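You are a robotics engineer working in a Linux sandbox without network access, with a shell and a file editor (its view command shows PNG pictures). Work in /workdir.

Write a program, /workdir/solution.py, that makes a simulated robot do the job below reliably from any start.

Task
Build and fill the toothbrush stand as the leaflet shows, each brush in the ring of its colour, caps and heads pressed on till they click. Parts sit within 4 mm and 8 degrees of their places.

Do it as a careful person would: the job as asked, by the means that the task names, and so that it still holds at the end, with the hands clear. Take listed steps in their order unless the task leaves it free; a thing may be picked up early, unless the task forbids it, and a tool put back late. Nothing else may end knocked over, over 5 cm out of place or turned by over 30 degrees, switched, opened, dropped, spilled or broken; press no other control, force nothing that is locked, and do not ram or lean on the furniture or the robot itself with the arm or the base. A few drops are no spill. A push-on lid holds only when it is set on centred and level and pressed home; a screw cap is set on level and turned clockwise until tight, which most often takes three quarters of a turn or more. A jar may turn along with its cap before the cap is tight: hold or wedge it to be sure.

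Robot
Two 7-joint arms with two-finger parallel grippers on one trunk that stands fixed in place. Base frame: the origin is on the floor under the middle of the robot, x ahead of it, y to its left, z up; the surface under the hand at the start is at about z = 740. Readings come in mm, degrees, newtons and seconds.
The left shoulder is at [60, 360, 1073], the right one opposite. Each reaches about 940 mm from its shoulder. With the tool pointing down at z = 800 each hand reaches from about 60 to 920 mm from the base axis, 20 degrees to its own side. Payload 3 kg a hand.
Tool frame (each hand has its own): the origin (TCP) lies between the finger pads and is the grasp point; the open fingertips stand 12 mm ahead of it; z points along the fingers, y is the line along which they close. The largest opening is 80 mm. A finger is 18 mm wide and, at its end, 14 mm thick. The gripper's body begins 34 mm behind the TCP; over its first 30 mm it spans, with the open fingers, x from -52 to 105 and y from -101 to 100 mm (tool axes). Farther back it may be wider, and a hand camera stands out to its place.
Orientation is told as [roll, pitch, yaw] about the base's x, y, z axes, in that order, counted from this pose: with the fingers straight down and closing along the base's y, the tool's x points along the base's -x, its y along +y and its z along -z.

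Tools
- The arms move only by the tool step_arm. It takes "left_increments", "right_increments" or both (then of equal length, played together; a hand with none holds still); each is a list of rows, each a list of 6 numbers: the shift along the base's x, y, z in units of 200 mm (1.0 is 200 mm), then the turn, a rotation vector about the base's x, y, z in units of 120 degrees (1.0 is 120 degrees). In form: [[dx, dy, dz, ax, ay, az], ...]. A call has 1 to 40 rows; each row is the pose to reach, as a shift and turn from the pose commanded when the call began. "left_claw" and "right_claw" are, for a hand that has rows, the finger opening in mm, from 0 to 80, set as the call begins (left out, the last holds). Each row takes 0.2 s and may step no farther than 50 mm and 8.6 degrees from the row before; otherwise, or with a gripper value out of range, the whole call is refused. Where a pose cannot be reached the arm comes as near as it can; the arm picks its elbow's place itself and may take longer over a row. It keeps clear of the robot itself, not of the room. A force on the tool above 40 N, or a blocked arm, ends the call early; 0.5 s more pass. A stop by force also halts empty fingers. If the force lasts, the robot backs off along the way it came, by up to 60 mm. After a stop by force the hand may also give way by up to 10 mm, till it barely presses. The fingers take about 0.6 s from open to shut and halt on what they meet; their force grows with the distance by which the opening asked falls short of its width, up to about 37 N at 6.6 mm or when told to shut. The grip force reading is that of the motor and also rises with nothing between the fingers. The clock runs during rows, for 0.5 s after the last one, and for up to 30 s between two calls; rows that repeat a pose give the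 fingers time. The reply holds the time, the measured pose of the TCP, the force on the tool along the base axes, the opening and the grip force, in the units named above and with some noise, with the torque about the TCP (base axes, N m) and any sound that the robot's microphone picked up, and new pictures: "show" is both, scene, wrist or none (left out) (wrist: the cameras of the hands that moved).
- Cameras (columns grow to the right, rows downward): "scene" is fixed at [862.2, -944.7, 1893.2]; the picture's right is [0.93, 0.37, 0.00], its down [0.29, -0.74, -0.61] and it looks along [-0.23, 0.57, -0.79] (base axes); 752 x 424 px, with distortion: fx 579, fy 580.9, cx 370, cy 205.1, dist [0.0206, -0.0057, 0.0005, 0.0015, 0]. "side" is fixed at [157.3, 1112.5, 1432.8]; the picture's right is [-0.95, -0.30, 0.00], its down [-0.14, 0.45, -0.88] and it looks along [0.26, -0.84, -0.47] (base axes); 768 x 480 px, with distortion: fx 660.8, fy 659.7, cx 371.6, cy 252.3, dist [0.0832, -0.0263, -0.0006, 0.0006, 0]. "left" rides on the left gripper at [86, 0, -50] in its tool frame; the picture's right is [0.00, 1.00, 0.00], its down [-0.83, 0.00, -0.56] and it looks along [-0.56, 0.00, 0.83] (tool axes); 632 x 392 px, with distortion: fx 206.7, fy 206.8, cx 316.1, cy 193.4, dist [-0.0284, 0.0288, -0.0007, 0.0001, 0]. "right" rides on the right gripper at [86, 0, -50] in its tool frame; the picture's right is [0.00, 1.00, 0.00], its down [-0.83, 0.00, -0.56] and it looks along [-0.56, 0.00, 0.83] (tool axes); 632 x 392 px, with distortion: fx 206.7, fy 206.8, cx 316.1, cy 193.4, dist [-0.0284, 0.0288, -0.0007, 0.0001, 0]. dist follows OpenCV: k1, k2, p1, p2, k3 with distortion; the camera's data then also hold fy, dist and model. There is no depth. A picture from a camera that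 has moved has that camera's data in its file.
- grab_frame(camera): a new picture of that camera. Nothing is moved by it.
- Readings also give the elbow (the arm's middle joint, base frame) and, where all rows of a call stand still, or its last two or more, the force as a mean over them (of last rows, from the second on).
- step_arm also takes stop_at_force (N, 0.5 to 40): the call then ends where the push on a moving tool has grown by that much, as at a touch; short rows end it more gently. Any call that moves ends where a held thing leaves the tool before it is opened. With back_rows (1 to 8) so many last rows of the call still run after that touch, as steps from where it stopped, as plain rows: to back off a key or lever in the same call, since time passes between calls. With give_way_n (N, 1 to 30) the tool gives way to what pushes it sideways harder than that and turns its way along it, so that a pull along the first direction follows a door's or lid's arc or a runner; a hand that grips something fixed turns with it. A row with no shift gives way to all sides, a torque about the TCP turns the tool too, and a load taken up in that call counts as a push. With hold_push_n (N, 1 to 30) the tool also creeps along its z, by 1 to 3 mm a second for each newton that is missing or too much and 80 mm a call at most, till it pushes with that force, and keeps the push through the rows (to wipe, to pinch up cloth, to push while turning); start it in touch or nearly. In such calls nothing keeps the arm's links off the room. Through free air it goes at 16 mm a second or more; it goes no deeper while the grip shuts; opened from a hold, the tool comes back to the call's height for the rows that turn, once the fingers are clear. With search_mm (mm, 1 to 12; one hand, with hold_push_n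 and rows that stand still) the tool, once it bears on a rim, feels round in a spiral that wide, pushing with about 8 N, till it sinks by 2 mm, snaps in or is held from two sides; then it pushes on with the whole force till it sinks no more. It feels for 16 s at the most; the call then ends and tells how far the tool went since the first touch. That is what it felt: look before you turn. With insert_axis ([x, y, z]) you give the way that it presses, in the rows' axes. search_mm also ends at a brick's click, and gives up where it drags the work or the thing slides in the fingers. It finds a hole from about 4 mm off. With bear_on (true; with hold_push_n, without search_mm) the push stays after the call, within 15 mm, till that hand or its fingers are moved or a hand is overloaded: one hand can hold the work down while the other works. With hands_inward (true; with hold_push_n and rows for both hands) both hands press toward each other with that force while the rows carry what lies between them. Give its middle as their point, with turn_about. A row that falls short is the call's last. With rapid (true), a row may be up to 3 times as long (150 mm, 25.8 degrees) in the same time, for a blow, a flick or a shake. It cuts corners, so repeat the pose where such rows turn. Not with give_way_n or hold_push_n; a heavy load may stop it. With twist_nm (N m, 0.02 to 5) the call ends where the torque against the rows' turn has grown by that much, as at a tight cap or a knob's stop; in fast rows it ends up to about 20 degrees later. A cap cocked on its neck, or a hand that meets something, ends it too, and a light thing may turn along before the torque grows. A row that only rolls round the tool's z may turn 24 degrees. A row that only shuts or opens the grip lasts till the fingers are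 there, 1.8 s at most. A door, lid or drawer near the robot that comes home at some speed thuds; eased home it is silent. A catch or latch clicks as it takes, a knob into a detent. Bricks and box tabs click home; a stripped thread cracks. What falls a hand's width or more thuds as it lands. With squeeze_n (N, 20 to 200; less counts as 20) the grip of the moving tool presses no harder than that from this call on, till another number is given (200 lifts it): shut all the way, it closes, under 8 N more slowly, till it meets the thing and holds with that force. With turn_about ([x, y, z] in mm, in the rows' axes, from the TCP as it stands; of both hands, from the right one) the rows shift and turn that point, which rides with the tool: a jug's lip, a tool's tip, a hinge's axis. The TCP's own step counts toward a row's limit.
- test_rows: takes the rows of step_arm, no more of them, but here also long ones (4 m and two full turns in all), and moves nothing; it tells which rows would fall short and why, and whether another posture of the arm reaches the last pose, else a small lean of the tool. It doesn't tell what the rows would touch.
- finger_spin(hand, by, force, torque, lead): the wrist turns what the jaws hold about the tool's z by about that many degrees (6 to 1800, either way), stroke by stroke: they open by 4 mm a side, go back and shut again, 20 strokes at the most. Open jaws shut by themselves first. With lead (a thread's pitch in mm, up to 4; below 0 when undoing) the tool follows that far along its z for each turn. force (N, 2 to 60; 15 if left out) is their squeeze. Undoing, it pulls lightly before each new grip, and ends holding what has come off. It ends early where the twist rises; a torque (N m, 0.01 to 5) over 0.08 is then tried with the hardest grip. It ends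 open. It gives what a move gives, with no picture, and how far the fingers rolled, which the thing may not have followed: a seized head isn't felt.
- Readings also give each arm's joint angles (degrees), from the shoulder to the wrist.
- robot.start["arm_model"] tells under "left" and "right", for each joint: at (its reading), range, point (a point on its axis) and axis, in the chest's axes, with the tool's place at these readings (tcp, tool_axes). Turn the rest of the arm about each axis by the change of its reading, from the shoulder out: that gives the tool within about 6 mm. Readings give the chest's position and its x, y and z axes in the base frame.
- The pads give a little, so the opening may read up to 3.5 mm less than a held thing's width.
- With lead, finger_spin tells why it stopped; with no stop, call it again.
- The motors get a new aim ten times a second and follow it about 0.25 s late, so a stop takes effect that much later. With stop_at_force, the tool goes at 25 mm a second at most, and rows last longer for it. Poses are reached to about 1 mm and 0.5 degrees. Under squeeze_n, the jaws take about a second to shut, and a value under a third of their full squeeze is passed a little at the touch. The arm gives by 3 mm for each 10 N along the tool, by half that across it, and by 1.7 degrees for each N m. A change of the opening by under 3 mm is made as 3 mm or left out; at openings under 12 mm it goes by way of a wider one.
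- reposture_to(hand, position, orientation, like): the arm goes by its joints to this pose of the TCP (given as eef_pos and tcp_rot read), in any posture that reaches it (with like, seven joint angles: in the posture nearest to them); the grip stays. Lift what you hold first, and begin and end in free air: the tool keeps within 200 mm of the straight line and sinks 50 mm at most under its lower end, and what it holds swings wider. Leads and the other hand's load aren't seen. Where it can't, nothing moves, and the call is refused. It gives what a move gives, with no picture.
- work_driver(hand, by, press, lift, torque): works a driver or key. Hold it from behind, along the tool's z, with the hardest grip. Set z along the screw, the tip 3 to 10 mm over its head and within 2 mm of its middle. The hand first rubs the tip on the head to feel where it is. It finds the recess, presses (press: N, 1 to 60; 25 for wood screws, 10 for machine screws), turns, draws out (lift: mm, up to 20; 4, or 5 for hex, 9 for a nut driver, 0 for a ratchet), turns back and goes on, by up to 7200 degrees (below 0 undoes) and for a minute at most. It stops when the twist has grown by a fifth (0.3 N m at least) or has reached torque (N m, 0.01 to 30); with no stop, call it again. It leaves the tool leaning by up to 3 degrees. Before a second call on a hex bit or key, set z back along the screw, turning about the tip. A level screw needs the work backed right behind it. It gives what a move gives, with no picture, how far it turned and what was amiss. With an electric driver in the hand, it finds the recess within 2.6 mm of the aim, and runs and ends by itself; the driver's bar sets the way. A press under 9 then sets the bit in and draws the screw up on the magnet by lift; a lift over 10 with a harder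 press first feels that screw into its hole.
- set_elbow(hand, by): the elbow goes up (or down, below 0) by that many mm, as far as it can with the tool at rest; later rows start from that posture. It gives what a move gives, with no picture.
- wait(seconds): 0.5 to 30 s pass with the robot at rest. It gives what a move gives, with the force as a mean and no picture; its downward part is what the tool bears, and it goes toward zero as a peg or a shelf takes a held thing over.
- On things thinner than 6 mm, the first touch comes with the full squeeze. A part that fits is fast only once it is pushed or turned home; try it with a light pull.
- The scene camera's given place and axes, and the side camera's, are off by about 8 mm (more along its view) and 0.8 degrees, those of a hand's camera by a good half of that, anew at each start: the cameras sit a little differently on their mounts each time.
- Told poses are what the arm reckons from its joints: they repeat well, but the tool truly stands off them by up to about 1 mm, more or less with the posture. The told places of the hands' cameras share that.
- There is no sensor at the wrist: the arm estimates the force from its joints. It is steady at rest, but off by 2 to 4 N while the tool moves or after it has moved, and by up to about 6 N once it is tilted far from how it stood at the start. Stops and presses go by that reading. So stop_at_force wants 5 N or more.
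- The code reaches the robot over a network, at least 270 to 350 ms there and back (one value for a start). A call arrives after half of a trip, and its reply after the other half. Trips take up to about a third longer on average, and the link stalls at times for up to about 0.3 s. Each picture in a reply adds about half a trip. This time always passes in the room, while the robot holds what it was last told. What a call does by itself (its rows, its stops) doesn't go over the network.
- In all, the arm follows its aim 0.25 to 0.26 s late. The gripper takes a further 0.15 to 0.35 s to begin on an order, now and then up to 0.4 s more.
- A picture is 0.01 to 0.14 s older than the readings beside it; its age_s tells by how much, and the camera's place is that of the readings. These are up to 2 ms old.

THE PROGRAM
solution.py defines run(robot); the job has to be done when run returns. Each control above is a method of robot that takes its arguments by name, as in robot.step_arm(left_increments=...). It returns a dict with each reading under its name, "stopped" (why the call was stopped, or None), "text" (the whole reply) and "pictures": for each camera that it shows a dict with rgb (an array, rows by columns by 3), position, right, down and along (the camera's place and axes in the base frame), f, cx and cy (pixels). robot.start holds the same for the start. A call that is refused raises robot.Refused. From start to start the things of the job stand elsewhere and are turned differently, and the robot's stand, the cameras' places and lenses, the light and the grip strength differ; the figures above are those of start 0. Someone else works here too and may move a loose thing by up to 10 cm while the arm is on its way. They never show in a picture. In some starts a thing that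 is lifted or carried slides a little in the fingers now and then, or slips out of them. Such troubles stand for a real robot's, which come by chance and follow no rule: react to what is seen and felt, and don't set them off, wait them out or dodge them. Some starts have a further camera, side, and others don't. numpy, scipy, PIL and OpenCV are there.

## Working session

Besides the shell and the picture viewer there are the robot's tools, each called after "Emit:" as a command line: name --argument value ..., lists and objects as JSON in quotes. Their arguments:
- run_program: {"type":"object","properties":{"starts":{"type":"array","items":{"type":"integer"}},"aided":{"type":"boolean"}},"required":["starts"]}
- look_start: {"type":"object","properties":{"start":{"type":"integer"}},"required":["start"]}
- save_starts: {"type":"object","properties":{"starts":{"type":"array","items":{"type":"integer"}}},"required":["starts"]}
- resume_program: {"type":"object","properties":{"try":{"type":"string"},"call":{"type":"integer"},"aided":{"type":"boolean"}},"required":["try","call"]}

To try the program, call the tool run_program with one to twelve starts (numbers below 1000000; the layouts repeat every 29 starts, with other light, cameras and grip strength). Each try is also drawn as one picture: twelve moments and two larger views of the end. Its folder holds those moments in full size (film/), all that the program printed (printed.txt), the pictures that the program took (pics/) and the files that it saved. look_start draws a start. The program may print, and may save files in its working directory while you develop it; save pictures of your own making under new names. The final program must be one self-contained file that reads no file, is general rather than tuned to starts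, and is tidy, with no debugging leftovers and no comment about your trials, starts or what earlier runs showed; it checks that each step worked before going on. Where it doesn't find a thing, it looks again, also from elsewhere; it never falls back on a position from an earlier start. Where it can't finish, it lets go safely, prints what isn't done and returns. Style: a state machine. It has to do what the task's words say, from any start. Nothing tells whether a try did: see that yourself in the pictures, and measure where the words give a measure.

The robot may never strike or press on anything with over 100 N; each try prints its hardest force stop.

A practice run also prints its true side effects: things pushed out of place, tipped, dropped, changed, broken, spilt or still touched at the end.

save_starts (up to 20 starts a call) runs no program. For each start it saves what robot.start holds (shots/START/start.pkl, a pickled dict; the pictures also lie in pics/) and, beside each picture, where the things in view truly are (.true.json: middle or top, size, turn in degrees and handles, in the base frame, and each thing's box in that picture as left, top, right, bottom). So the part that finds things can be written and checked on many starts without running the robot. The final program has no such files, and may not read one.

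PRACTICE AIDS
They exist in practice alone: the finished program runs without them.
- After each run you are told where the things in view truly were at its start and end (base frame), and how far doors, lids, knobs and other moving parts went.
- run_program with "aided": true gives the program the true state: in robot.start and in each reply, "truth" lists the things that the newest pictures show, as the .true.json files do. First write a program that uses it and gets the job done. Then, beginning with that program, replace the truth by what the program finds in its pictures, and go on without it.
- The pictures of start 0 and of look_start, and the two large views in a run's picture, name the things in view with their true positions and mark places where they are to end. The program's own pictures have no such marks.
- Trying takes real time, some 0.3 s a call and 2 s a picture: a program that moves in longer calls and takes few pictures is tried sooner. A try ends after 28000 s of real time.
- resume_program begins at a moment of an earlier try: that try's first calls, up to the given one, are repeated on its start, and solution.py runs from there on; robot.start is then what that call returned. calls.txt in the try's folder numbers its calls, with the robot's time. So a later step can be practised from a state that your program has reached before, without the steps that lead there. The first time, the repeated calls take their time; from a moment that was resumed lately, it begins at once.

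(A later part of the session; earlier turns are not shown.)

Emit:
run_program --starts '[519,520,522,523,524,525,526,527,528,529,541,542]'

```text
start 519: the program ran to its end; ended at 882 s after 329 calls; force stops 0; side effects: none; picture: runs/045_start519/film.png
truly, at the start (base frame, mm): bamboo base middle [517.0, 24.0, 753.0], turned -94.0 degrees; side board middle [624.0, 365.0, 784.0], turned -111.0 degrees; rinsing cup middle [767.0, 124.0, 775.0], turned -44.0 degrees; side board middle [602.0, 309.0, 784.0], turned -111.0 degrees; rinsing cup middle [465.0, 234.0, 775.0], turned -147.0 degrees; brush shelf middle [787.0, 395.0, 762.0], turned -89.0 degrees; pink brush handle middle [707.0, -318.0, 810.0], turned -87.0 degrees; green brush handle middle [701.0, -218.0, 810.0], turned -87.0 degrees; blue brush handle middle [710.0, -368.0, 810.0], turned -87.0 degrees; orange brush handle middle [704.0, -268.0, 810.0], turned -87.0 degrees; toothpaste dispenser middle [726.0, -28.0, 789.0], turned -133.0 degrees; sand timer middle [778.0, -262.0, 774.0], turned 154.0 degrees; pin cap middle [572.0, 503.0, 747.0], turned -73.0 degrees; pin cap middle [631.0, 459.0, 747.0], turned -160.0 degrees; pink brush head middle [654.0, -271.0, 778.0], turned -87.0 degrees; green brush head middle [660.0, -370.0, 778.0], turned -87.0 degrees
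truly, at the end (base frame, mm): bamboo base middle [517.0, 24.0, 753.0], turned -94.0 degrees; side board middle [549.0, -100.0, 787.0], turned -94.0 degrees; rinsing cup middle [489.0, 122.0, 793.0], turned -47.0 degrees; side board middle [566.0, 143.0, 787.0], turned -94.0 degrees; rinsing cup middle [475.0, -69.0, 793.0], turned 9.0 degrees; brush shelf middle [558.0, 21.0, 811.0], turned -94.0 degrees; pink brush handle middle [562.0, 100.0, 812.0], turned -93.0 degrees; green brush handle middle [559.0, 48.0, 812.0], turned -94.0 degrees; blue brush handle middle [556.0, -4.0, 812.0], turned -94.0 degrees; orange brush handle middle [552.0, -56.0, 812.0], turned -94.0 degrees; toothpaste dispenser middle [483.0, 55.0, 797.0], turned -137.0 degrees; sand timer middle [480.0, -2.0, 782.0], turned 149.0 degrees; pin cap middle [549.0, -100.0, 823.0], turned -68.0 degrees; pin cap middle [566.0, 143.0, 823.0], turned -165.0 degrees; pink brush head middle [561.0, 100.0, 892.0], turned -94.0 degrees; green brush head middle [558.0, 48.0, 892.0], turned -93.0 degrees
The stand is built and filled.
| placed 17 calls 329 cpu 114

start 520: the program ran to its end; ended at 916 s after 340 calls; force stops 0; side effects: none; picture: runs/045_start520/film.png
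truly, at the start (base frame, mm): bamboo base middle [598.0, -36.0, 753.0], turned -67.0 degrees; side board middle [693.0, 259.0, 784.0], turned -120.0 degrees; rinsing cup middle [790.0, 32.0, 775.0], turned -162.0 degrees; side board middle [663.0, 207.0, 784.0], turned -120.0 degrees; rinsing cup middle [564.0, 438.0, 775.0], turned -115.0 degrees; brush shelf middle [826.0, 252.0, 762.0], turned -94.0 degrees; pink brush handle middle [700.0, -435.0, 810.0], turned -107.0 degrees; green brush handle middle [729.0, -340.0, 810.0], turned -107.0 degrees; blue brush handle middle [686.0, -483.0, 810.0], turned -107.0 degrees; orange brush handle middle [714.0, -388.0, 810.0], turned -107.0 degrees; toothpaste dispenser middle [497.0, -320.0, 789.0], turned -137.0 degrees; sand timer middle [564.0, -245.0, 774.0], turned 53.0 degrees; pin cap middle [591.0, 354.0, 747.0], turned 97.0 degrees; pin cap middle [634.0, 403.0, 747.0], turned -124.0 degrees; pink brush head middle [666.0, -373.0, 778.0], turned -107.0 degrees; green brush head middle [637.0, -469.0, 778.0], turned -107.0 degrees
truly, at the end (base frame, mm): bamboo base middle [598.0, -36.0, 753.0], turned -67.0 degrees; side board middle [683.0, -133.0, 787.0], turned -67.0 degrees; rinsing cup middle [603.0, -139.0, 793.0], turned -122.0 degrees; side board middle [587.0, 91.0, 787.0], turned -67.0 degrees; rinsing cup middle [528.0, 37.0, 793.0], turned -118.0 degrees; brush shelf middle [636.0, -20.0, 811.0], turned -67.0 degrees; pink brush handle middle [605.0, 52.0, 812.0], turned -64.0 degrees; green brush handle middle [625.0, 4.0, 812.0], turned -66.0 degrees; blue brush handle middle [646.0, -45.0, 812.0], turned -67.0 degrees; orange brush handle middle [666.0, -91.0, 812.0], turned -64.0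 degrees; toothpaste dispenser middle [554.0, -25.0, 797.0], turned -143.0 degrees; sand timer middle [577.0, -77.0, 782.0], turned 125.0 degrees; pin cap middle [587.0, 91.0, 823.0], turned 97.0 degrees; pin cap middle [683.0, -133.0, 823.0], turned 130.0 degrees; pink brush head middle [604.0, 51.0, 892.0], turned -67.0 degrees; green brush head middle [624.0, 3.0, 892.0], turned -66.0 degrees
shift #60 board; shift #183 handle; The stand is built and filled.
| placed 17 calls 340 cpu 118

start 522: the program ran to its end; ended at 921 s after 340 calls; force stops 0; side effects: none; picture: runs/045_start522/film.png
truly, at the start (base frame, mm): bamboo base middle [531.0, -144.0, 753.0], turned 178.0 degrees; side board middle [513.0, 161.0, 784.0], turned -60.0 degrees; rinsing cup middle [414.0, 411.0, 775.0], turned 20.0 degrees; side board middle [543.0, 109.0, 784.0], turned -60.0 degrees; rinsing cup middle [471.0, -1.0, 775.0], turned -146.0 degrees; brush shelf middle [695.0, 221.0, 762.0], turned -62.0 degrees; pink brush handle middle [663.0, -426.0, 810.0], turned -72.0 degrees; green brush handle middle [633.0, -331.0, 810.0], turned -72.0 degrees; blue brush handle middle [678.0, -474.0, 810.0], turned -72.0 degrees; orange brush handle middle [648.0, -378.0, 810.0], turned -72.0 degrees; toothpaste dispenser middle [549.0, -594.0, 789.0], turned -152.0 degrees; sand timer middle [337.0, -209.0, 774.0], turned 138.0 degrees; pin cap middle [608.0, 388.0, 747.0], turned 129.0 degrees; pin cap middle [568.0, 267.0, 747.0], turned -47.0 degrees; pink brush head middle [600.0, -394.0, 778.0], turned -72.0 degrees; green brush head middle [630.0, -489.0, 778.0], turned -72.0 degrees
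truly, at the end (base frame, mm): bamboo base middle [531.0, -144.0, 753.0], turned 178.0 degrees; side board middle [408.0, -180.0, 787.0], turned -1.0 degrees; rinsing cup middle [436.0, -105.0, 793.0], turned 75.0 degrees; side board middle [652.0, -188.0, 787.0], turned 178.0 degrees; rinsing cup middle [628.0, -110.0, 793.0], turned -150.0 degrees; brush shelf middle [530.0, -184.0, 811.0], turned 178.0 degrees; pink brush handle middle [608.0, -187.0, 812.0], turned 178.0 degrees; green brush handle middle [556.0, -185.0, 812.0], turned 178.0 degrees; blue brush handle middle [504.0, -183.0, 812.0], turned 179.0 degrees; orange brush handle middle [452.0, -181.0, 812.0], turned 178.0 degrees; toothpaste dispenser middle [561.0, -109.0, 797.0], turned -155.0 degrees; sand timer middle [504.0, -107.0, 782.0], turned 56.0 degrees; pin cap middle [408.0, -180.0, 823.0], turned 127.0 degrees; pin cap middle [652.0, -188.0, 823.0], turned -167.0 degrees; pink brush head middle [608.0, -186.0, 892.0], turned 179.0 degrees; green brush head middle [556.0, -184.0, 892.0], turned 179.0 degrees
The stand is built and filled.
| placed 17 calls 340 cpu 117

start 523: the program ran to its end; ended at 1103 s after 418 calls; force stops 0; side effects: none; picture: runs/045_start523/film.png
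truly, at the start (base frame, mm): bamboo base middle [608.0, -175.0, 753.0], turned 180.0 degrees; side board middle [582.0, 115.0, 784.0], turned -82.0 degrees; rinsing cup middle [510.0, 321.0, 775.0], turned -81.0 degrees; side board middle [591.0, 56.0, 784.0], turned -82.0 degrees; rinsing cup middle [394.0, 5.0, 775.0], turned -159.0 degrees; brush shelf middle [690.0, 252.0, 762.0], turned -94.0 degrees; pink brush handle middle [678.0, -477.0, 810.0], turned -117.0 degrees; green brush handle middle [724.0, -388.0, 810.0], turned -117.0 degrees; blue brush handle middle [655.0, -522.0, 810.0], turned -117.0 degrees; orange brush handle middle [701.0, -433.0, 810.0], turned -117.0 degrees; toothpaste dispenser middle [456.0, -512.0, 789.0], turned 113.0 degrees; sand timer middle [544.0, -429.0, 774.0], turned 98.0 degrees; pin cap middle [618.0, -5.0, 747.0], turned 105.0 degrees; pin cap middle [721.0, 48.0, 747.0], turned 155.0 degrees; pink brush head middle [657.0, -410.0, 778.0], turned -117.0 degrees; green brush head middle [610.0, -498.0, 778.0], turned -117.0 degrees
truly, at the end (base frame, mm): bamboo base middle [608.0, -175.0, 753.0], turned 180.0 degrees; side board middle [486.0, -214.0, 787.0], turned 0.0 degrees; rinsing cup middle [513.0, -139.0, 793.0], turned -17.0 degrees; side board middle [730.0, -216.0, 787.0], turned 180.0 degrees; rinsing cup middle [705.0, -140.0, 793.0], turned -158.0 degrees; brush shelf middle [608.0, -215.0, 811.0], turned 179.0 degrees; pink brush handle middle [686.0, -216.0, 812.0], turned 178.0 degrees; green brush handle middle [634.0, -216.0, 812.0], turned -180.0 degrees; blue brush handle middle [582.0, -215.0, 812.0], turned 180.0 degrees; orange brush handle middle [530.0, -215.0, 812.0], turned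 180.0 degrees; toothpaste dispenser middle [637.0, -140.0, 797.0], turned 115.0 degrees; sand timer middle [581.0, -138.0, 782.0], turned 149.0 degrees; pin cap middle [730.0, -216.0, 823.0], turned 90.0 degrees; pin cap middle [486.0, -214.0, 823.0], turned 159.0 degrees; pink brush head middle [686.0, -215.0, 892.0], turned 179.0 degrees; green brush head middle [634.0, -215.0, 892.0], turned 179.0 degrees
shift #111 cap; set_down #111 cap ; plan #119 cap ; find #126 cap cap [ 550.2 ; plan #141 cap ; find #144 cap cap [ 550.1 ; plan #156 cap ; The stand is built and filled.
| placed 17 calls 418 cpu 148

start 524: the program ran to its end; ended at 895 s after 330 calls; force stops 0; side effects: none; picture: runs/045_start524/film.png
truly, at the start (base frame, mm): bamboo base middle [446.0, -136.0, 753.0], turned -103.0 degrees; side board middle [542.0, 229.0, 784.0], turned -94.0 degrees; rinsing cup middle [791.0, 118.0, 775.0], turned 39.0 degrees; side board middle [538.0, 169.0, 784.0], turned -94.0 degrees; rinsing cup middle [531.0, 352.0, 775.0], turned 38.0 degrees; brush shelf middle [666.0, 204.0, 762.0], turned -89.0 degrees; pink brush handle middle [584.0, -446.0, 810.0], turned -85.0 degrees; green brush handle middle [575.0, -346.0, 810.0], turned -85.0 degrees; blue brush handle middle [589.0, -495.0, 810.0], turned -85.0 degrees; orange brush handle middle [580.0, -396.0, 810.0], turned -85.0 degrees; toothpaste dispenser middle [469.0, -537.0, 789.0], turned 107.0 degrees; sand timer middle [405.0, -389.0, 774.0], turned -19.0 degrees; pin cap middle [682.0, -86.0, 747.0], turned 144.0 degrees; pin cap middle [403.0, 333.0, 747.0], turned 172.0 degrees; pink brush head middle [530.0, -400.0, 778.0], turned -85.0 degrees; green brush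 head middle [539.0, -500.0, 778.0], turned -85.0 degrees
truly, at the end (base frame, mm): bamboo base middle [446.0, -136.0, 753.0], turned -103.0 degrees; side board middle [458.0, -263.0, 787.0], turned -103.0 degrees; rinsing cup middle [433.0, -34.0, 793.0], turned 34.0 degrees; side board middle [512.0, -25.0, 787.0], turned -103.0 degrees; rinsing cup middle [390.0, -221.0, 793.0], turned 165.0 degrees; brush shelf middle [486.0, -144.0, 811.0], turned -103.0 degrees; pink brush handle middle [503.0, -68.0, 812.0], turned -102.0 degrees; green brush handle middle [491.0, -118.0, 812.0], turned -103.0 degrees; blue brush handle middle [479.0, -171.0, 812.0], turned -104.0 degrees; orange brush handle middle [467.0, -220.0, 812.0], turned -104.0 degrees; toothpaste dispenser middle [417.0, -100.0, 797.0], turned 110.0 degrees; sand timer middle [405.0, -154.0, 782.0], turned 21.0 degrees; pin cap middle [512.0, -25.0, 823.0], turned 139.0 degrees; pin cap middle [458.0, -263.0, 823.0], turned -171.0 degrees; pink brush head middle [501.0, -68.0, 892.0], turned -102.0 degrees; green brush head middle [490.0, -118.0, 892.0], turned -102.0 degrees
The stand is built and filled.
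| placed 17 calls 330 cpu 115

start 525: the program ran to its end; ended at 935 s after 355 calls; force stops 0; side effects: none; picture: runs/045_start525/film.png
truly, at the start (base frame, mm): bamboo base middle [495.0, 81.0, 753.0], turned -170.0 degrees; side board middle [426.0, 285.0, 784.0], turned -72.0 degrees; rinsing cup middle [559.0, 350.0, 775.0], turned -122.0 degrees; side board middle [444.0, 228.0, 784.0], turned -72.0 degrees; rinsing cup middle [565.0, 469.0, 775.0], turned -36.0 degrees; brush shelf middle [742.0, 352.0, 762.0], turned -87.0 degrees; pink brush handle middle [658.0, -339.0, 810.0], turned -88.0 degrees; green brush handle middle [654.0, -239.0, 810.0], turned -88.0 degrees; blue brush handle middle [660.0, -389.0, 810.0], turned -88.0 degrees; orange brush handle middle [656.0, -289.0, 810.0], turned -88.0 degrees; toothpaste dispenser middle [506.0, -53.0, 789.0], turned -170.0 degrees; sand timer middle [614.0, -123.0, 774.0], turned -73.0 degrees; pin cap middle [600.0, 267.0, 747.0], turned -140.0 degrees; pin cap middle [447.0, 423.0, 747.0], turned -109.0 degrees; pink brush head middle [606.0, -291.0, 778.0], turned -88.0 degrees; green brush head middle [610.0, -391.0, 778.0], turned -88.0 degrees
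truly, at the end (base frame, mm): bamboo base middle [495.0, 81.0, 753.0], turned -170.0 degrees; side board middle [381.0, 21.0, 787.0], turned -170.0 degrees; rinsing cup middle [583.0, 133.0, 793.0], turned -123.0 degrees; side board middle [622.0, 63.0, 787.0], turned -170.0 degrees; rinsing cup middle [395.0, 101.0, 793.0], turned -39.0 degrees; brush shelf middle [502.0, 42.0, 811.0], turned -170.0 degrees; pink brush handle middle [579.0, 55.0, 812.0], turned -170.0 degrees; green brush handle middle [527.0, 45.0, 812.0], turned -171.0 degrees; blue brush handle middle [476.0, 37.0, 812.0], turned -171.0 degrees; orange brush handle middle [424.0, 28.0, 812.0], turned -171.0 degrees; toothpaste dispenser middle [516.0, 121.0, 797.0], turned -28.0 degrees; sand timer middle [461.0, 112.0, 782.0], turned -88.0 degrees; pin cap middle [622.0, 63.0, 823.0], turned -140.0 degrees; pin cap middle [381.0, 21.0, 823.0], turned -111.0 degrees; pink brush head middle [579.0, 57.0, 892.0], turned -170.0 degrees; green brush head middle [527.0, 47.0, 892.0], turned -169.0 degrees
plan #189 handle ; The stand is built and filled.
| placed 17 calls 355 cpu 120

start 526: the program ran to its end; ended at 917 s after 333 calls; force stops 0; side effects: none; picture: runs/045_start526/film.png
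truly, at the start (base frame, mm): bamboo base middle [556.0, -119.0, 753.0], turned -176.0 degrees; side board middle [527.0, 211.0, 784.0], turned -114.0 degrees; rinsing cup middle [491.0, 61.0, 775.0], turned 73.0 degrees; side board middle [502.0, 156.0, 784.0], turned -114.0 degrees; rinsing cup middle [524.0, 373.0, 775.0], turned -44.0 degrees; brush shelf middle [628.0, 178.0, 762.0], turned -88.0 degrees; pink brush handle middle [605.0, -371.0, 810.0], turned -100.0 degrees; green brush handle middle [622.0, -272.0, 810.0], turned -100.0 degrees; blue brush handle middle [597.0, -420.0, 810.0], turned -100.0 degrees; orange brush handle middle [614.0, -321.0, 810.0], turned -100.0 degrees; toothpaste dispenser middle [366.0, -152.0, 789.0], turned 56.0 degrees; sand timer middle [682.0, -404.0, 774.0], turned 4.0 degrees; pin cap middle [387.0, 137.0, 747.0], turned -67.0 degrees; pin cap middle [407.0, 273.0, 747.0], turned -173.0 degrees; pink brush head middle [564.0, -313.0, 778.0], turned -100.0 degrees; green brush head middle [547.0, -411.0, 778.0], turned -100.0 degrees
truly, at the end (base frame, mm): bamboo base middle [556.0, -119.0, 753.0], turned -176.0 degrees; side board middle [437.0, -167.0, 787.0], turned 4.0 degrees; rinsing cup middle [650.0, -76.0, 793.0], turned 70.0 degrees; side board middle [681.0, -150.0, 787.0], turned -176.0 degrees; rinsing cup middle [458.0, -90.0, 793.0], turned 8.0 degrees; brush shelf middle [559.0, -159.0, 811.0], turned -176.0 degrees; pink brush handle middle [636.0, -153.0, 812.0], turned -176.0 degrees; green brush handle middle [584.0, -157.0, 812.0], turned -176.0 degrees; blue brush handle middle [532.0, -161.0, 812.0], turned -177.0 degrees; orange brush handle middle [481.0, -164.0, 812.0], turned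 -176.0 degrees; toothpaste dispenser middle [581.0, -81.0, 797.0], turned 28.0 degrees; sand timer middle [526.0, -85.0, 782.0], turned 7.0 degrees; pin cap middle [681.0, -150.0, 823.0], turned -63.0 degrees; pin cap middle [437.0, -167.0, 823.0], turned -178.0 degrees; pink brush head middle [636.0, -152.0, 892.0], turned -175.0 degrees; green brush head middle [584.0, -155.0, 892.0], turned -176.0 degrees
The stand is built and filled.
| placed 17 calls 333 cpu 118

start 527: the program ran to its end; ended at 954 s after 352 calls; force stops 0; side effects: none; picture: runs/045_start527/film.png
truly, at the start (base frame, mm): bamboo base middle [649.0, 53.0, 753.0], turned 45.0 degrees; side board middle [496.0, 327.0, 784.0], turned -106.0 degrees; rinsing cup middle [442.0, -12.0, 775.0], turned -119.0 degrees; side board middle [479.0, 269.0, 784.0], turned -106.0 degrees; rinsing cup middle [476.0, 447.0, 775.0], turned 35.0 degrees; brush shelf middle [689.0, 385.0, 762.0], turned -98.0 degrees; pink brush handle middle [731.0, -297.0, 810.0], turned -91.0 degrees; green brush handle middle [732.0, -197.0, 810.0], turned -91.0 degrees; blue brush handle middle [731.0, -347.0, 810.0], turned -91.0 degrees; orange brush handle middle [732.0, -247.0, 810.0], turned -91.0 degrees; toothpaste dispenser middle [591.0, -266.0, 789.0], turned -107.0 degrees; sand timer middle [559.0, -322.0, 774.0], turned -25.0 degrees; pin cap middle [762.0, 295.0, 747.0], turned -10.0 degrees; pin cap middle [594.0, 437.0, 747.0], turned 116.0 degrees; pink brush head middle [681.0, -246.0, 778.0], turned -91.0 degrees; green brush head middle [680.0, -346.0, 778.0], turned -91.0 degrees
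truly, at the end (base frame, mm): bamboo base middle [649.0, 53.0, 753.0], turned 45.0 degrees; side board middle [707.0, 168.0, 787.0], turned -135.0 degrees; rinsing cup middle [607.0, -40.0, 793.0], turned -171.0 degrees; side board middle [535.0, -5.0, 787.0], turned -134.0 degrees; rinsing cup middle [742.0, 96.0, 793.0], turned -15.0 degrees; brush shelf middle [621.0, 81.0, 811.0], turned 45.0 degrees; pink brush handle middle [566.0, 26.0, 812.0], turned 46.0 degrees; green brush handle middle [603.0, 63.0, 812.0], turned 45.0 degrees; blue brush handle middle [639.0, 100.0, 812.0], turned 49.0 degrees; orange brush handle middle [675.0, 137.0, 812.0], turned 45.0 degrees; toothpaste dispenser middle [654.0, 8.0, 797.0], turned -104.0 degrees; sand timer middle [694.0, 48.0, 782.0], turned -17.0 degrees; pin cap middle [535.0, -5.0, 823.0], turned -14.0 degrees; pin cap middle [707.0, 168.0, 823.0], turned 110.0 degrees; pink brush head middle [567.0, 25.0, 892.0], turned 45.0 degrees; green brush head middle [604.0, 62.0, 892.0], turned 45.0 degrees
shift #81 shelf; missed #87 shelf height 10.4 ; shift #89 shelf; shift #175 handle; slipped #285 timer ; find #287 timer timer [694. ; The stand is built and filled.
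| placed 17 calls 352 cpu 128

start 528: the program ran to its end; ended at 980 s after 360 calls; force stops 0; side effects: none; picture: runs/045_start528/film.png
truly, at the start (base frame, mm): bamboo base middle [615.0, -74.0, 753.0], turned -161.0 degrees; side board middle [552.0, 237.0, 784.0], turned -74.0 degrees; rinsing cup middle [467.0, 263.0, 775.0], turned 82.0 degrees; side board middle [569.0, 179.0, 784.0], turned -74.0 degrees; rinsing cup middle [597.0, 340.0, 775.0], turned -116.0 degrees; brush shelf middle [713.0, 359.0, 762.0], turned -89.0 degrees; pink brush handle middle [721.0, -380.0, 810.0], turned -94.0 degrees; green brush handle middle [728.0, -280.0, 810.0], turned -94.0 degrees; blue brush handle middle [717.0, -430.0, 810.0], turned -94.0 degrees; orange brush handle middle [725.0, -330.0, 810.0], turned -94.0 degrees; toothpaste dispenser middle [588.0, -330.0, 789.0], turned -150.0 degrees; sand timer middle [426.0, -103.0, 774.0], turned 71.0 degrees; pin cap middle [640.0, 126.0, 747.0], turned 86.0 degrees; pin cap middle [520.0, 498.0, 747.0], turned -87.0 degrees; pink brush head middle [675.0, -327.0, 778.0], turned -94.0 degrees; green brush head middle [667.0, -426.0, 778.0], turned -94.0 degrees
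truly, at the end (base frame, mm): bamboo base middle [615.0, -74.0, 753.0], turned -161.0 degrees; side board middle [513.0, -152.0, 787.0], turned 19.0 degrees; rinsing cup middle [512.0, -71.0, 793.0], turned -177.0 degrees; side board middle [744.0, -72.0, 787.0], turned -161.0 degrees; rinsing cup middle [694.0, -8.0, 793.0], turned -120.0 degrees; brush shelf middle [629.0, -112.0, 811.0], turned -161.0 degrees; pink brush handle middle [702.0, -87.0, 812.0], turned -161.0 degrees; green brush handle middle [653.0, -103.0, 812.0], turned -163.0 degrees; blue brush handle middle [604.0, -120.0, 812.0], turned -161.0 degrees; orange brush handle middle [555.0, -138.0, 812.0], turned -161.0 degrees; toothpaste dispenser middle [629.0, -31.0, 797.0], turned -146.0 degrees; sand timer middle [577.0, -49.0, 782.0], turned -27.0 degrees; pin cap middle [744.0, -72.0, 823.0], turned 86.0 degrees; pin cap middle [513.0, -152.0, 823.0], turned -88.0 degrees; pink brush head middle [702.0, -85.0, 892.0], turned -161.0 degrees; green brush head middle [652.0, -102.0, 892.0], turned -162.0 degrees
missed #85 shelf height 20.1 ; missed #93 shelf height 11.7 ; shift #325 cup; The stand is built and filled.
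| placed 17 calls 360 cpu 117

start 529: the program ran to its end; ended at 993 s after 387 calls; force stops 0; side effects: none; picture: runs/045_start529/film.png
truly, at the start (base frame, mm): bamboo base middle [808.0, -97.0, 753.0], turned -84.0 degrees; side board middle [667.0, 252.0, 784.0], turned -95.0 degrees; rinsing cup middle [582.0, 25.0, 775.0], turned 85.0 degrees; side board middle [662.0, 192.0, 784.0], turned -95.0 degrees; rinsing cup middle [550.0, 194.0, 775.0], turned 67.0 degrees; brush shelf middle [870.0, 286.0, 762.0], turned -93.0 degrees; pink brush handle middle [768.0, -428.0, 810.0], turned -94.0 degrees; green brush handle middle [776.0, -328.0, 810.0], turned -94.0 degrees; blue brush handle middle [765.0, -478.0, 810.0], turned -94.0 degrees; orange brush handle middle [772.0, -378.0, 810.0], turned -94.0 degrees; toothpaste dispenser middle [538.0, -205.0, 789.0], turned 115.0 degrees; sand timer middle [650.0, 3.0, 774.0], turned 136.0 degrees; pin cap middle [704.0, 81.0, 747.0], turned -28.0 degrees; pin cap middle [668.0, 388.0, 747.0], turned -32.0 degrees; pink brush head middle [722.0, -374.0, 778.0], turned -94.0 degrees; green brush head middle [715.0, -474.0, 778.0], turned -94.0 degrees
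truly, at the end (base frame, mm): bamboo base middle [772.0, -95.0, 753.0], turned -81.0 degrees; side board middle [832.0, -208.0, 787.0], turned -81.0 degrees; rinsing cup middle [721.0, -6.0, 793.0], turned 102.0 degrees; side board middle [792.0, 32.0, 787.0], turned -81.0 degrees; rinsing cup middle [752.0, -196.0, 793.0], turned 67.0 degrees; brush shelf middle [813.0, -88.0, 811.0], turned -81.0 degrees; pink brush handle middle [800.0, -12.0, 812.0], turned -81.0 degrees; green brush handle middle [808.0, -63.0, 812.0], turned -81.0 degrees; blue brush handle middle [817.0, -114.0, 812.0], turned -81.0 degrees; orange brush handle middle [825.0, -166.0, 812.0], turned -81.0 degrees; toothpaste dispenser middle [733.0, -73.0, 797.0], turned 118.0 degrees; sand timer middle [742.0, -129.0, 782.0], turned 136.0 degrees; pin cap middle [832.0, -208.0, 823.0], turned -38.0 degrees; pin cap middle [792.0, 32.0, 823.0], turned -113.0 degrees; pink brush head middle [799.0, -12.0, 892.0], turned -81.0 degrees; green brush head middle [807.0, -63.0, 892.0], turned -81.0 degrees
find #37 None base [807.9 ; plan #73 board ; plan #104 shelf ; back_off #127 cap ; plan #129 cap ; The stand is built and filled.
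| placed 17 calls 387 cpu 124

start 541: the program ran to its end; ended at 933 s after 352 calls; force stops 0; side effects: none; picture: runs/045_start541/film.png
truly, at the start (base frame, mm): bamboo base middle [709.0, -100.0, 753.0], turned -110.0 degrees; side board middle [617.0, 165.0, 784.0], turned -84.0 degrees; rinsing cup middle [517.0, 120.0, 775.0], turned 89.0 degrees; side board middle [623.0, 106.0, 784.0], turned -84.0 degrees; rinsing cup middle [589.0, 265.0, 775.0], turned 123.0 degrees; brush shelf middle [741.0, 210.0, 762.0], turned -85.0 degrees; pink brush handle middle [725.0, -477.0, 810.0], turned -87.0 degrees; green brush handle middle [720.0, -377.0, 810.0], turned -87.0 degrees; blue brush handle middle [727.0, -527.0, 810.0], turned -87.0 degrees; orange brush handle middle [723.0, -427.0, 810.0], turned -87.0 degrees; toothpaste dispenser middle [514.0, -48.0, 789.0], turned -110.0 degrees; sand timer middle [577.0, -324.0, 774.0], turned 132.0 degrees; pin cap middle [508.0, 205.0, 747.0], turned -49.0 degrees; pin cap middle [608.0, 352.0, 747.0], turned 18.0 degrees; pink brush head middle [672.0, -429.0, 778.0], turned -87.0 degrees; green brush head middle [677.0, -529.0, 778.0], turned -87.0 degrees
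truly, at the end (base frame, mm): bamboo base middle [709.0, -100.0, 753.0], turned -110.0 degrees; side board middle [706.0, -228.0, 787.0], turned -110.0 degrees; rinsing cup middle [643.0, -178.0, 793.0], turned 90.0 degrees; side board middle [789.0, 1.0, 787.0], turned -110.0 degrees; rinsing cup middle [708.0, 3.0, 793.0], turned 149.0 degrees; brush shelf middle [748.0, -114.0, 811.0], turned -110.0 degrees; pink brush handle middle [774.0, -41.0, 812.0], turned -110.0 degrees; green brush handle middle [755.0, -90.0, 812.0], turned -109.0 degrees; blue brush handle middle [739.0, -138.0, 812.0], turned -108.0 degrees; orange brush handle middle [721.0, -187.0, 812.0], turned -111.0 degrees; toothpaste dispenser middle [685.0, -62.0, 797.0], turned -106.0 degrees; sand timer middle [666.0, -115.0, 782.0], turned 26.0 degrees; pin cap middle [706.0, -228.0, 823.0], turned -47.0 degrees; pin cap middle [789.0, 1.0, 823.0], turned 148.0 degrees; pink brush head middle [773.0, -40.0, 892.0], turned -110.0 degrees; green brush head middle [754.0, -89.0, 892.0], turned -110.0 degrees
plan #82 shelf ; shift #286 timer; The stand is built and filled.
| placed 17 calls 352 cpu 118

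start 542: the program ran to its end; ended at 1150 s after 406 calls; force stops 0; side effects: none; picture: runs/045_start542/film.png
truly, at the start (base frame, mm): bamboo base middle [724.0, 8.0, 753.0], turned 80.0 degrees; side board middle [581.0, 300.0, 784.0], turned -77.0 degrees; rinsing cup middle [569.0, -76.0, 775.0], turned -25.0 degrees; side board middle [594.0, 242.0, 784.0], turned -77.0 degrees; rinsing cup middle [512.0, 84.0, 775.0], turned 176.0 degrees; brush shelf middle [768.0, 352.0, 762.0], turned -84.0 degrees; pink brush handle middle [800.0, -370.0, 810.0], turned -106.0 degrees; green brush handle middle [828.0, -274.0, 810.0], turned -106.0 degrees; blue brush handle middle [786.0, -418.0, 810.0], turned -106.0 degrees; orange brush handle middle [814.0, -322.0, 810.0], turned -106.0 degrees; toothpaste dispenser middle [601.0, -216.0, 789.0], turned -40.0 degrees; sand timer middle [703.0, -173.0, 774.0], turned 101.0 degrees; pin cap middle [486.0, 277.0, 747.0], turned -17.0 degrees; pin cap middle [496.0, 144.0, 747.0], turned 74.0 degrees; pink brush head middle [765.0, -308.0, 778.0], turned -106.0 degrees; green brush head middle [738.0, -404.0, 778.0], turned -106.0 degrees
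truly, at the end (base frame, mm): bamboo base middle [724.0, 8.0, 753.0], turned 80.0 degrees; side board middle [706.0, 135.0, 787.0], turned -100.0 degrees; rinsing cup middle [777.0, 96.0, 793.0], turned -119.0 degrees; side board middle [663.0, -105.0, 787.0], turned -100.0 degrees; rinsing cup middle [742.0, -94.0, 793.0], turned 176.0 degrees; brush shelf middle [685.0, 15.0, 811.0], turned 80.0 degrees; pink brush handle middle [671.0, -62.0, 812.0], turned 76.0 degrees; green brush handle middle [681.0, -10.0, 812.0], turned 80.0 degrees; blue brush handle middle [690.0, 41.0, 812.0], turned 80.0 degrees; orange brush handle middle [698.0, 91.0, 812.0], turned 82.0 degrees; toothpaste dispenser middle [754.0, -26.0, 797.0], turned -39.0 degrees; sand timer middle [764.0, 29.0, 782.0], turned 110.0 degrees; pin cap middle [663.0, -105.0, 823.0], turned 43.0 degrees; pin cap middle [706.0, 135.0, 823.0], turned 75.0 degrees; pink brush head middle [672.0, -62.0, 892.0], turned 79.0 degrees; green brush head middle [682.0, -10.0, 892.0], turned 81.0 degrees
shift #111 cap; set_down #111 cap ; plan #119 cap ; shift #147 handle; plan #155 handle ; shift #215 handle; shift #295 head; plan #320 timer ; shift #352 dispenser; shift #371 cup; The stand is built and filled.
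| placed 17 calls 406 cpu 183
```

```bash
cd /workdir/w; python3 endpics.py '045_*'; cp a.png b.png; python3 endpics.py '039_*'; cat endpics.py
```

```text
import sys,glob
from PIL import Image, ImageDraw
runs=[r for a in sys.argv[1:] for r in sorted(glob.glob('/workdir/runs/'+a))]
W,H=400,300
im=Image.new('RGB',(W*3,H*len(runs)))
for i,r in enumerate(runs):
    ps=sorted(p for p in glob.glob(r+'/pics/*.png') if 'left' in p or 'right' in p)[-3:]
    for j,p in enumerate(ps):
        a=Image.open(p).crop((196,90,436,270)).resize((W,H),Image.LANCZOS)
        ImageDraw.Draw(a).text((4,4),r.split('/')[-1],fill='yellow')
        im.paste(a,(W*j,H*i))
im.save('/workdir/w/a.png')
```

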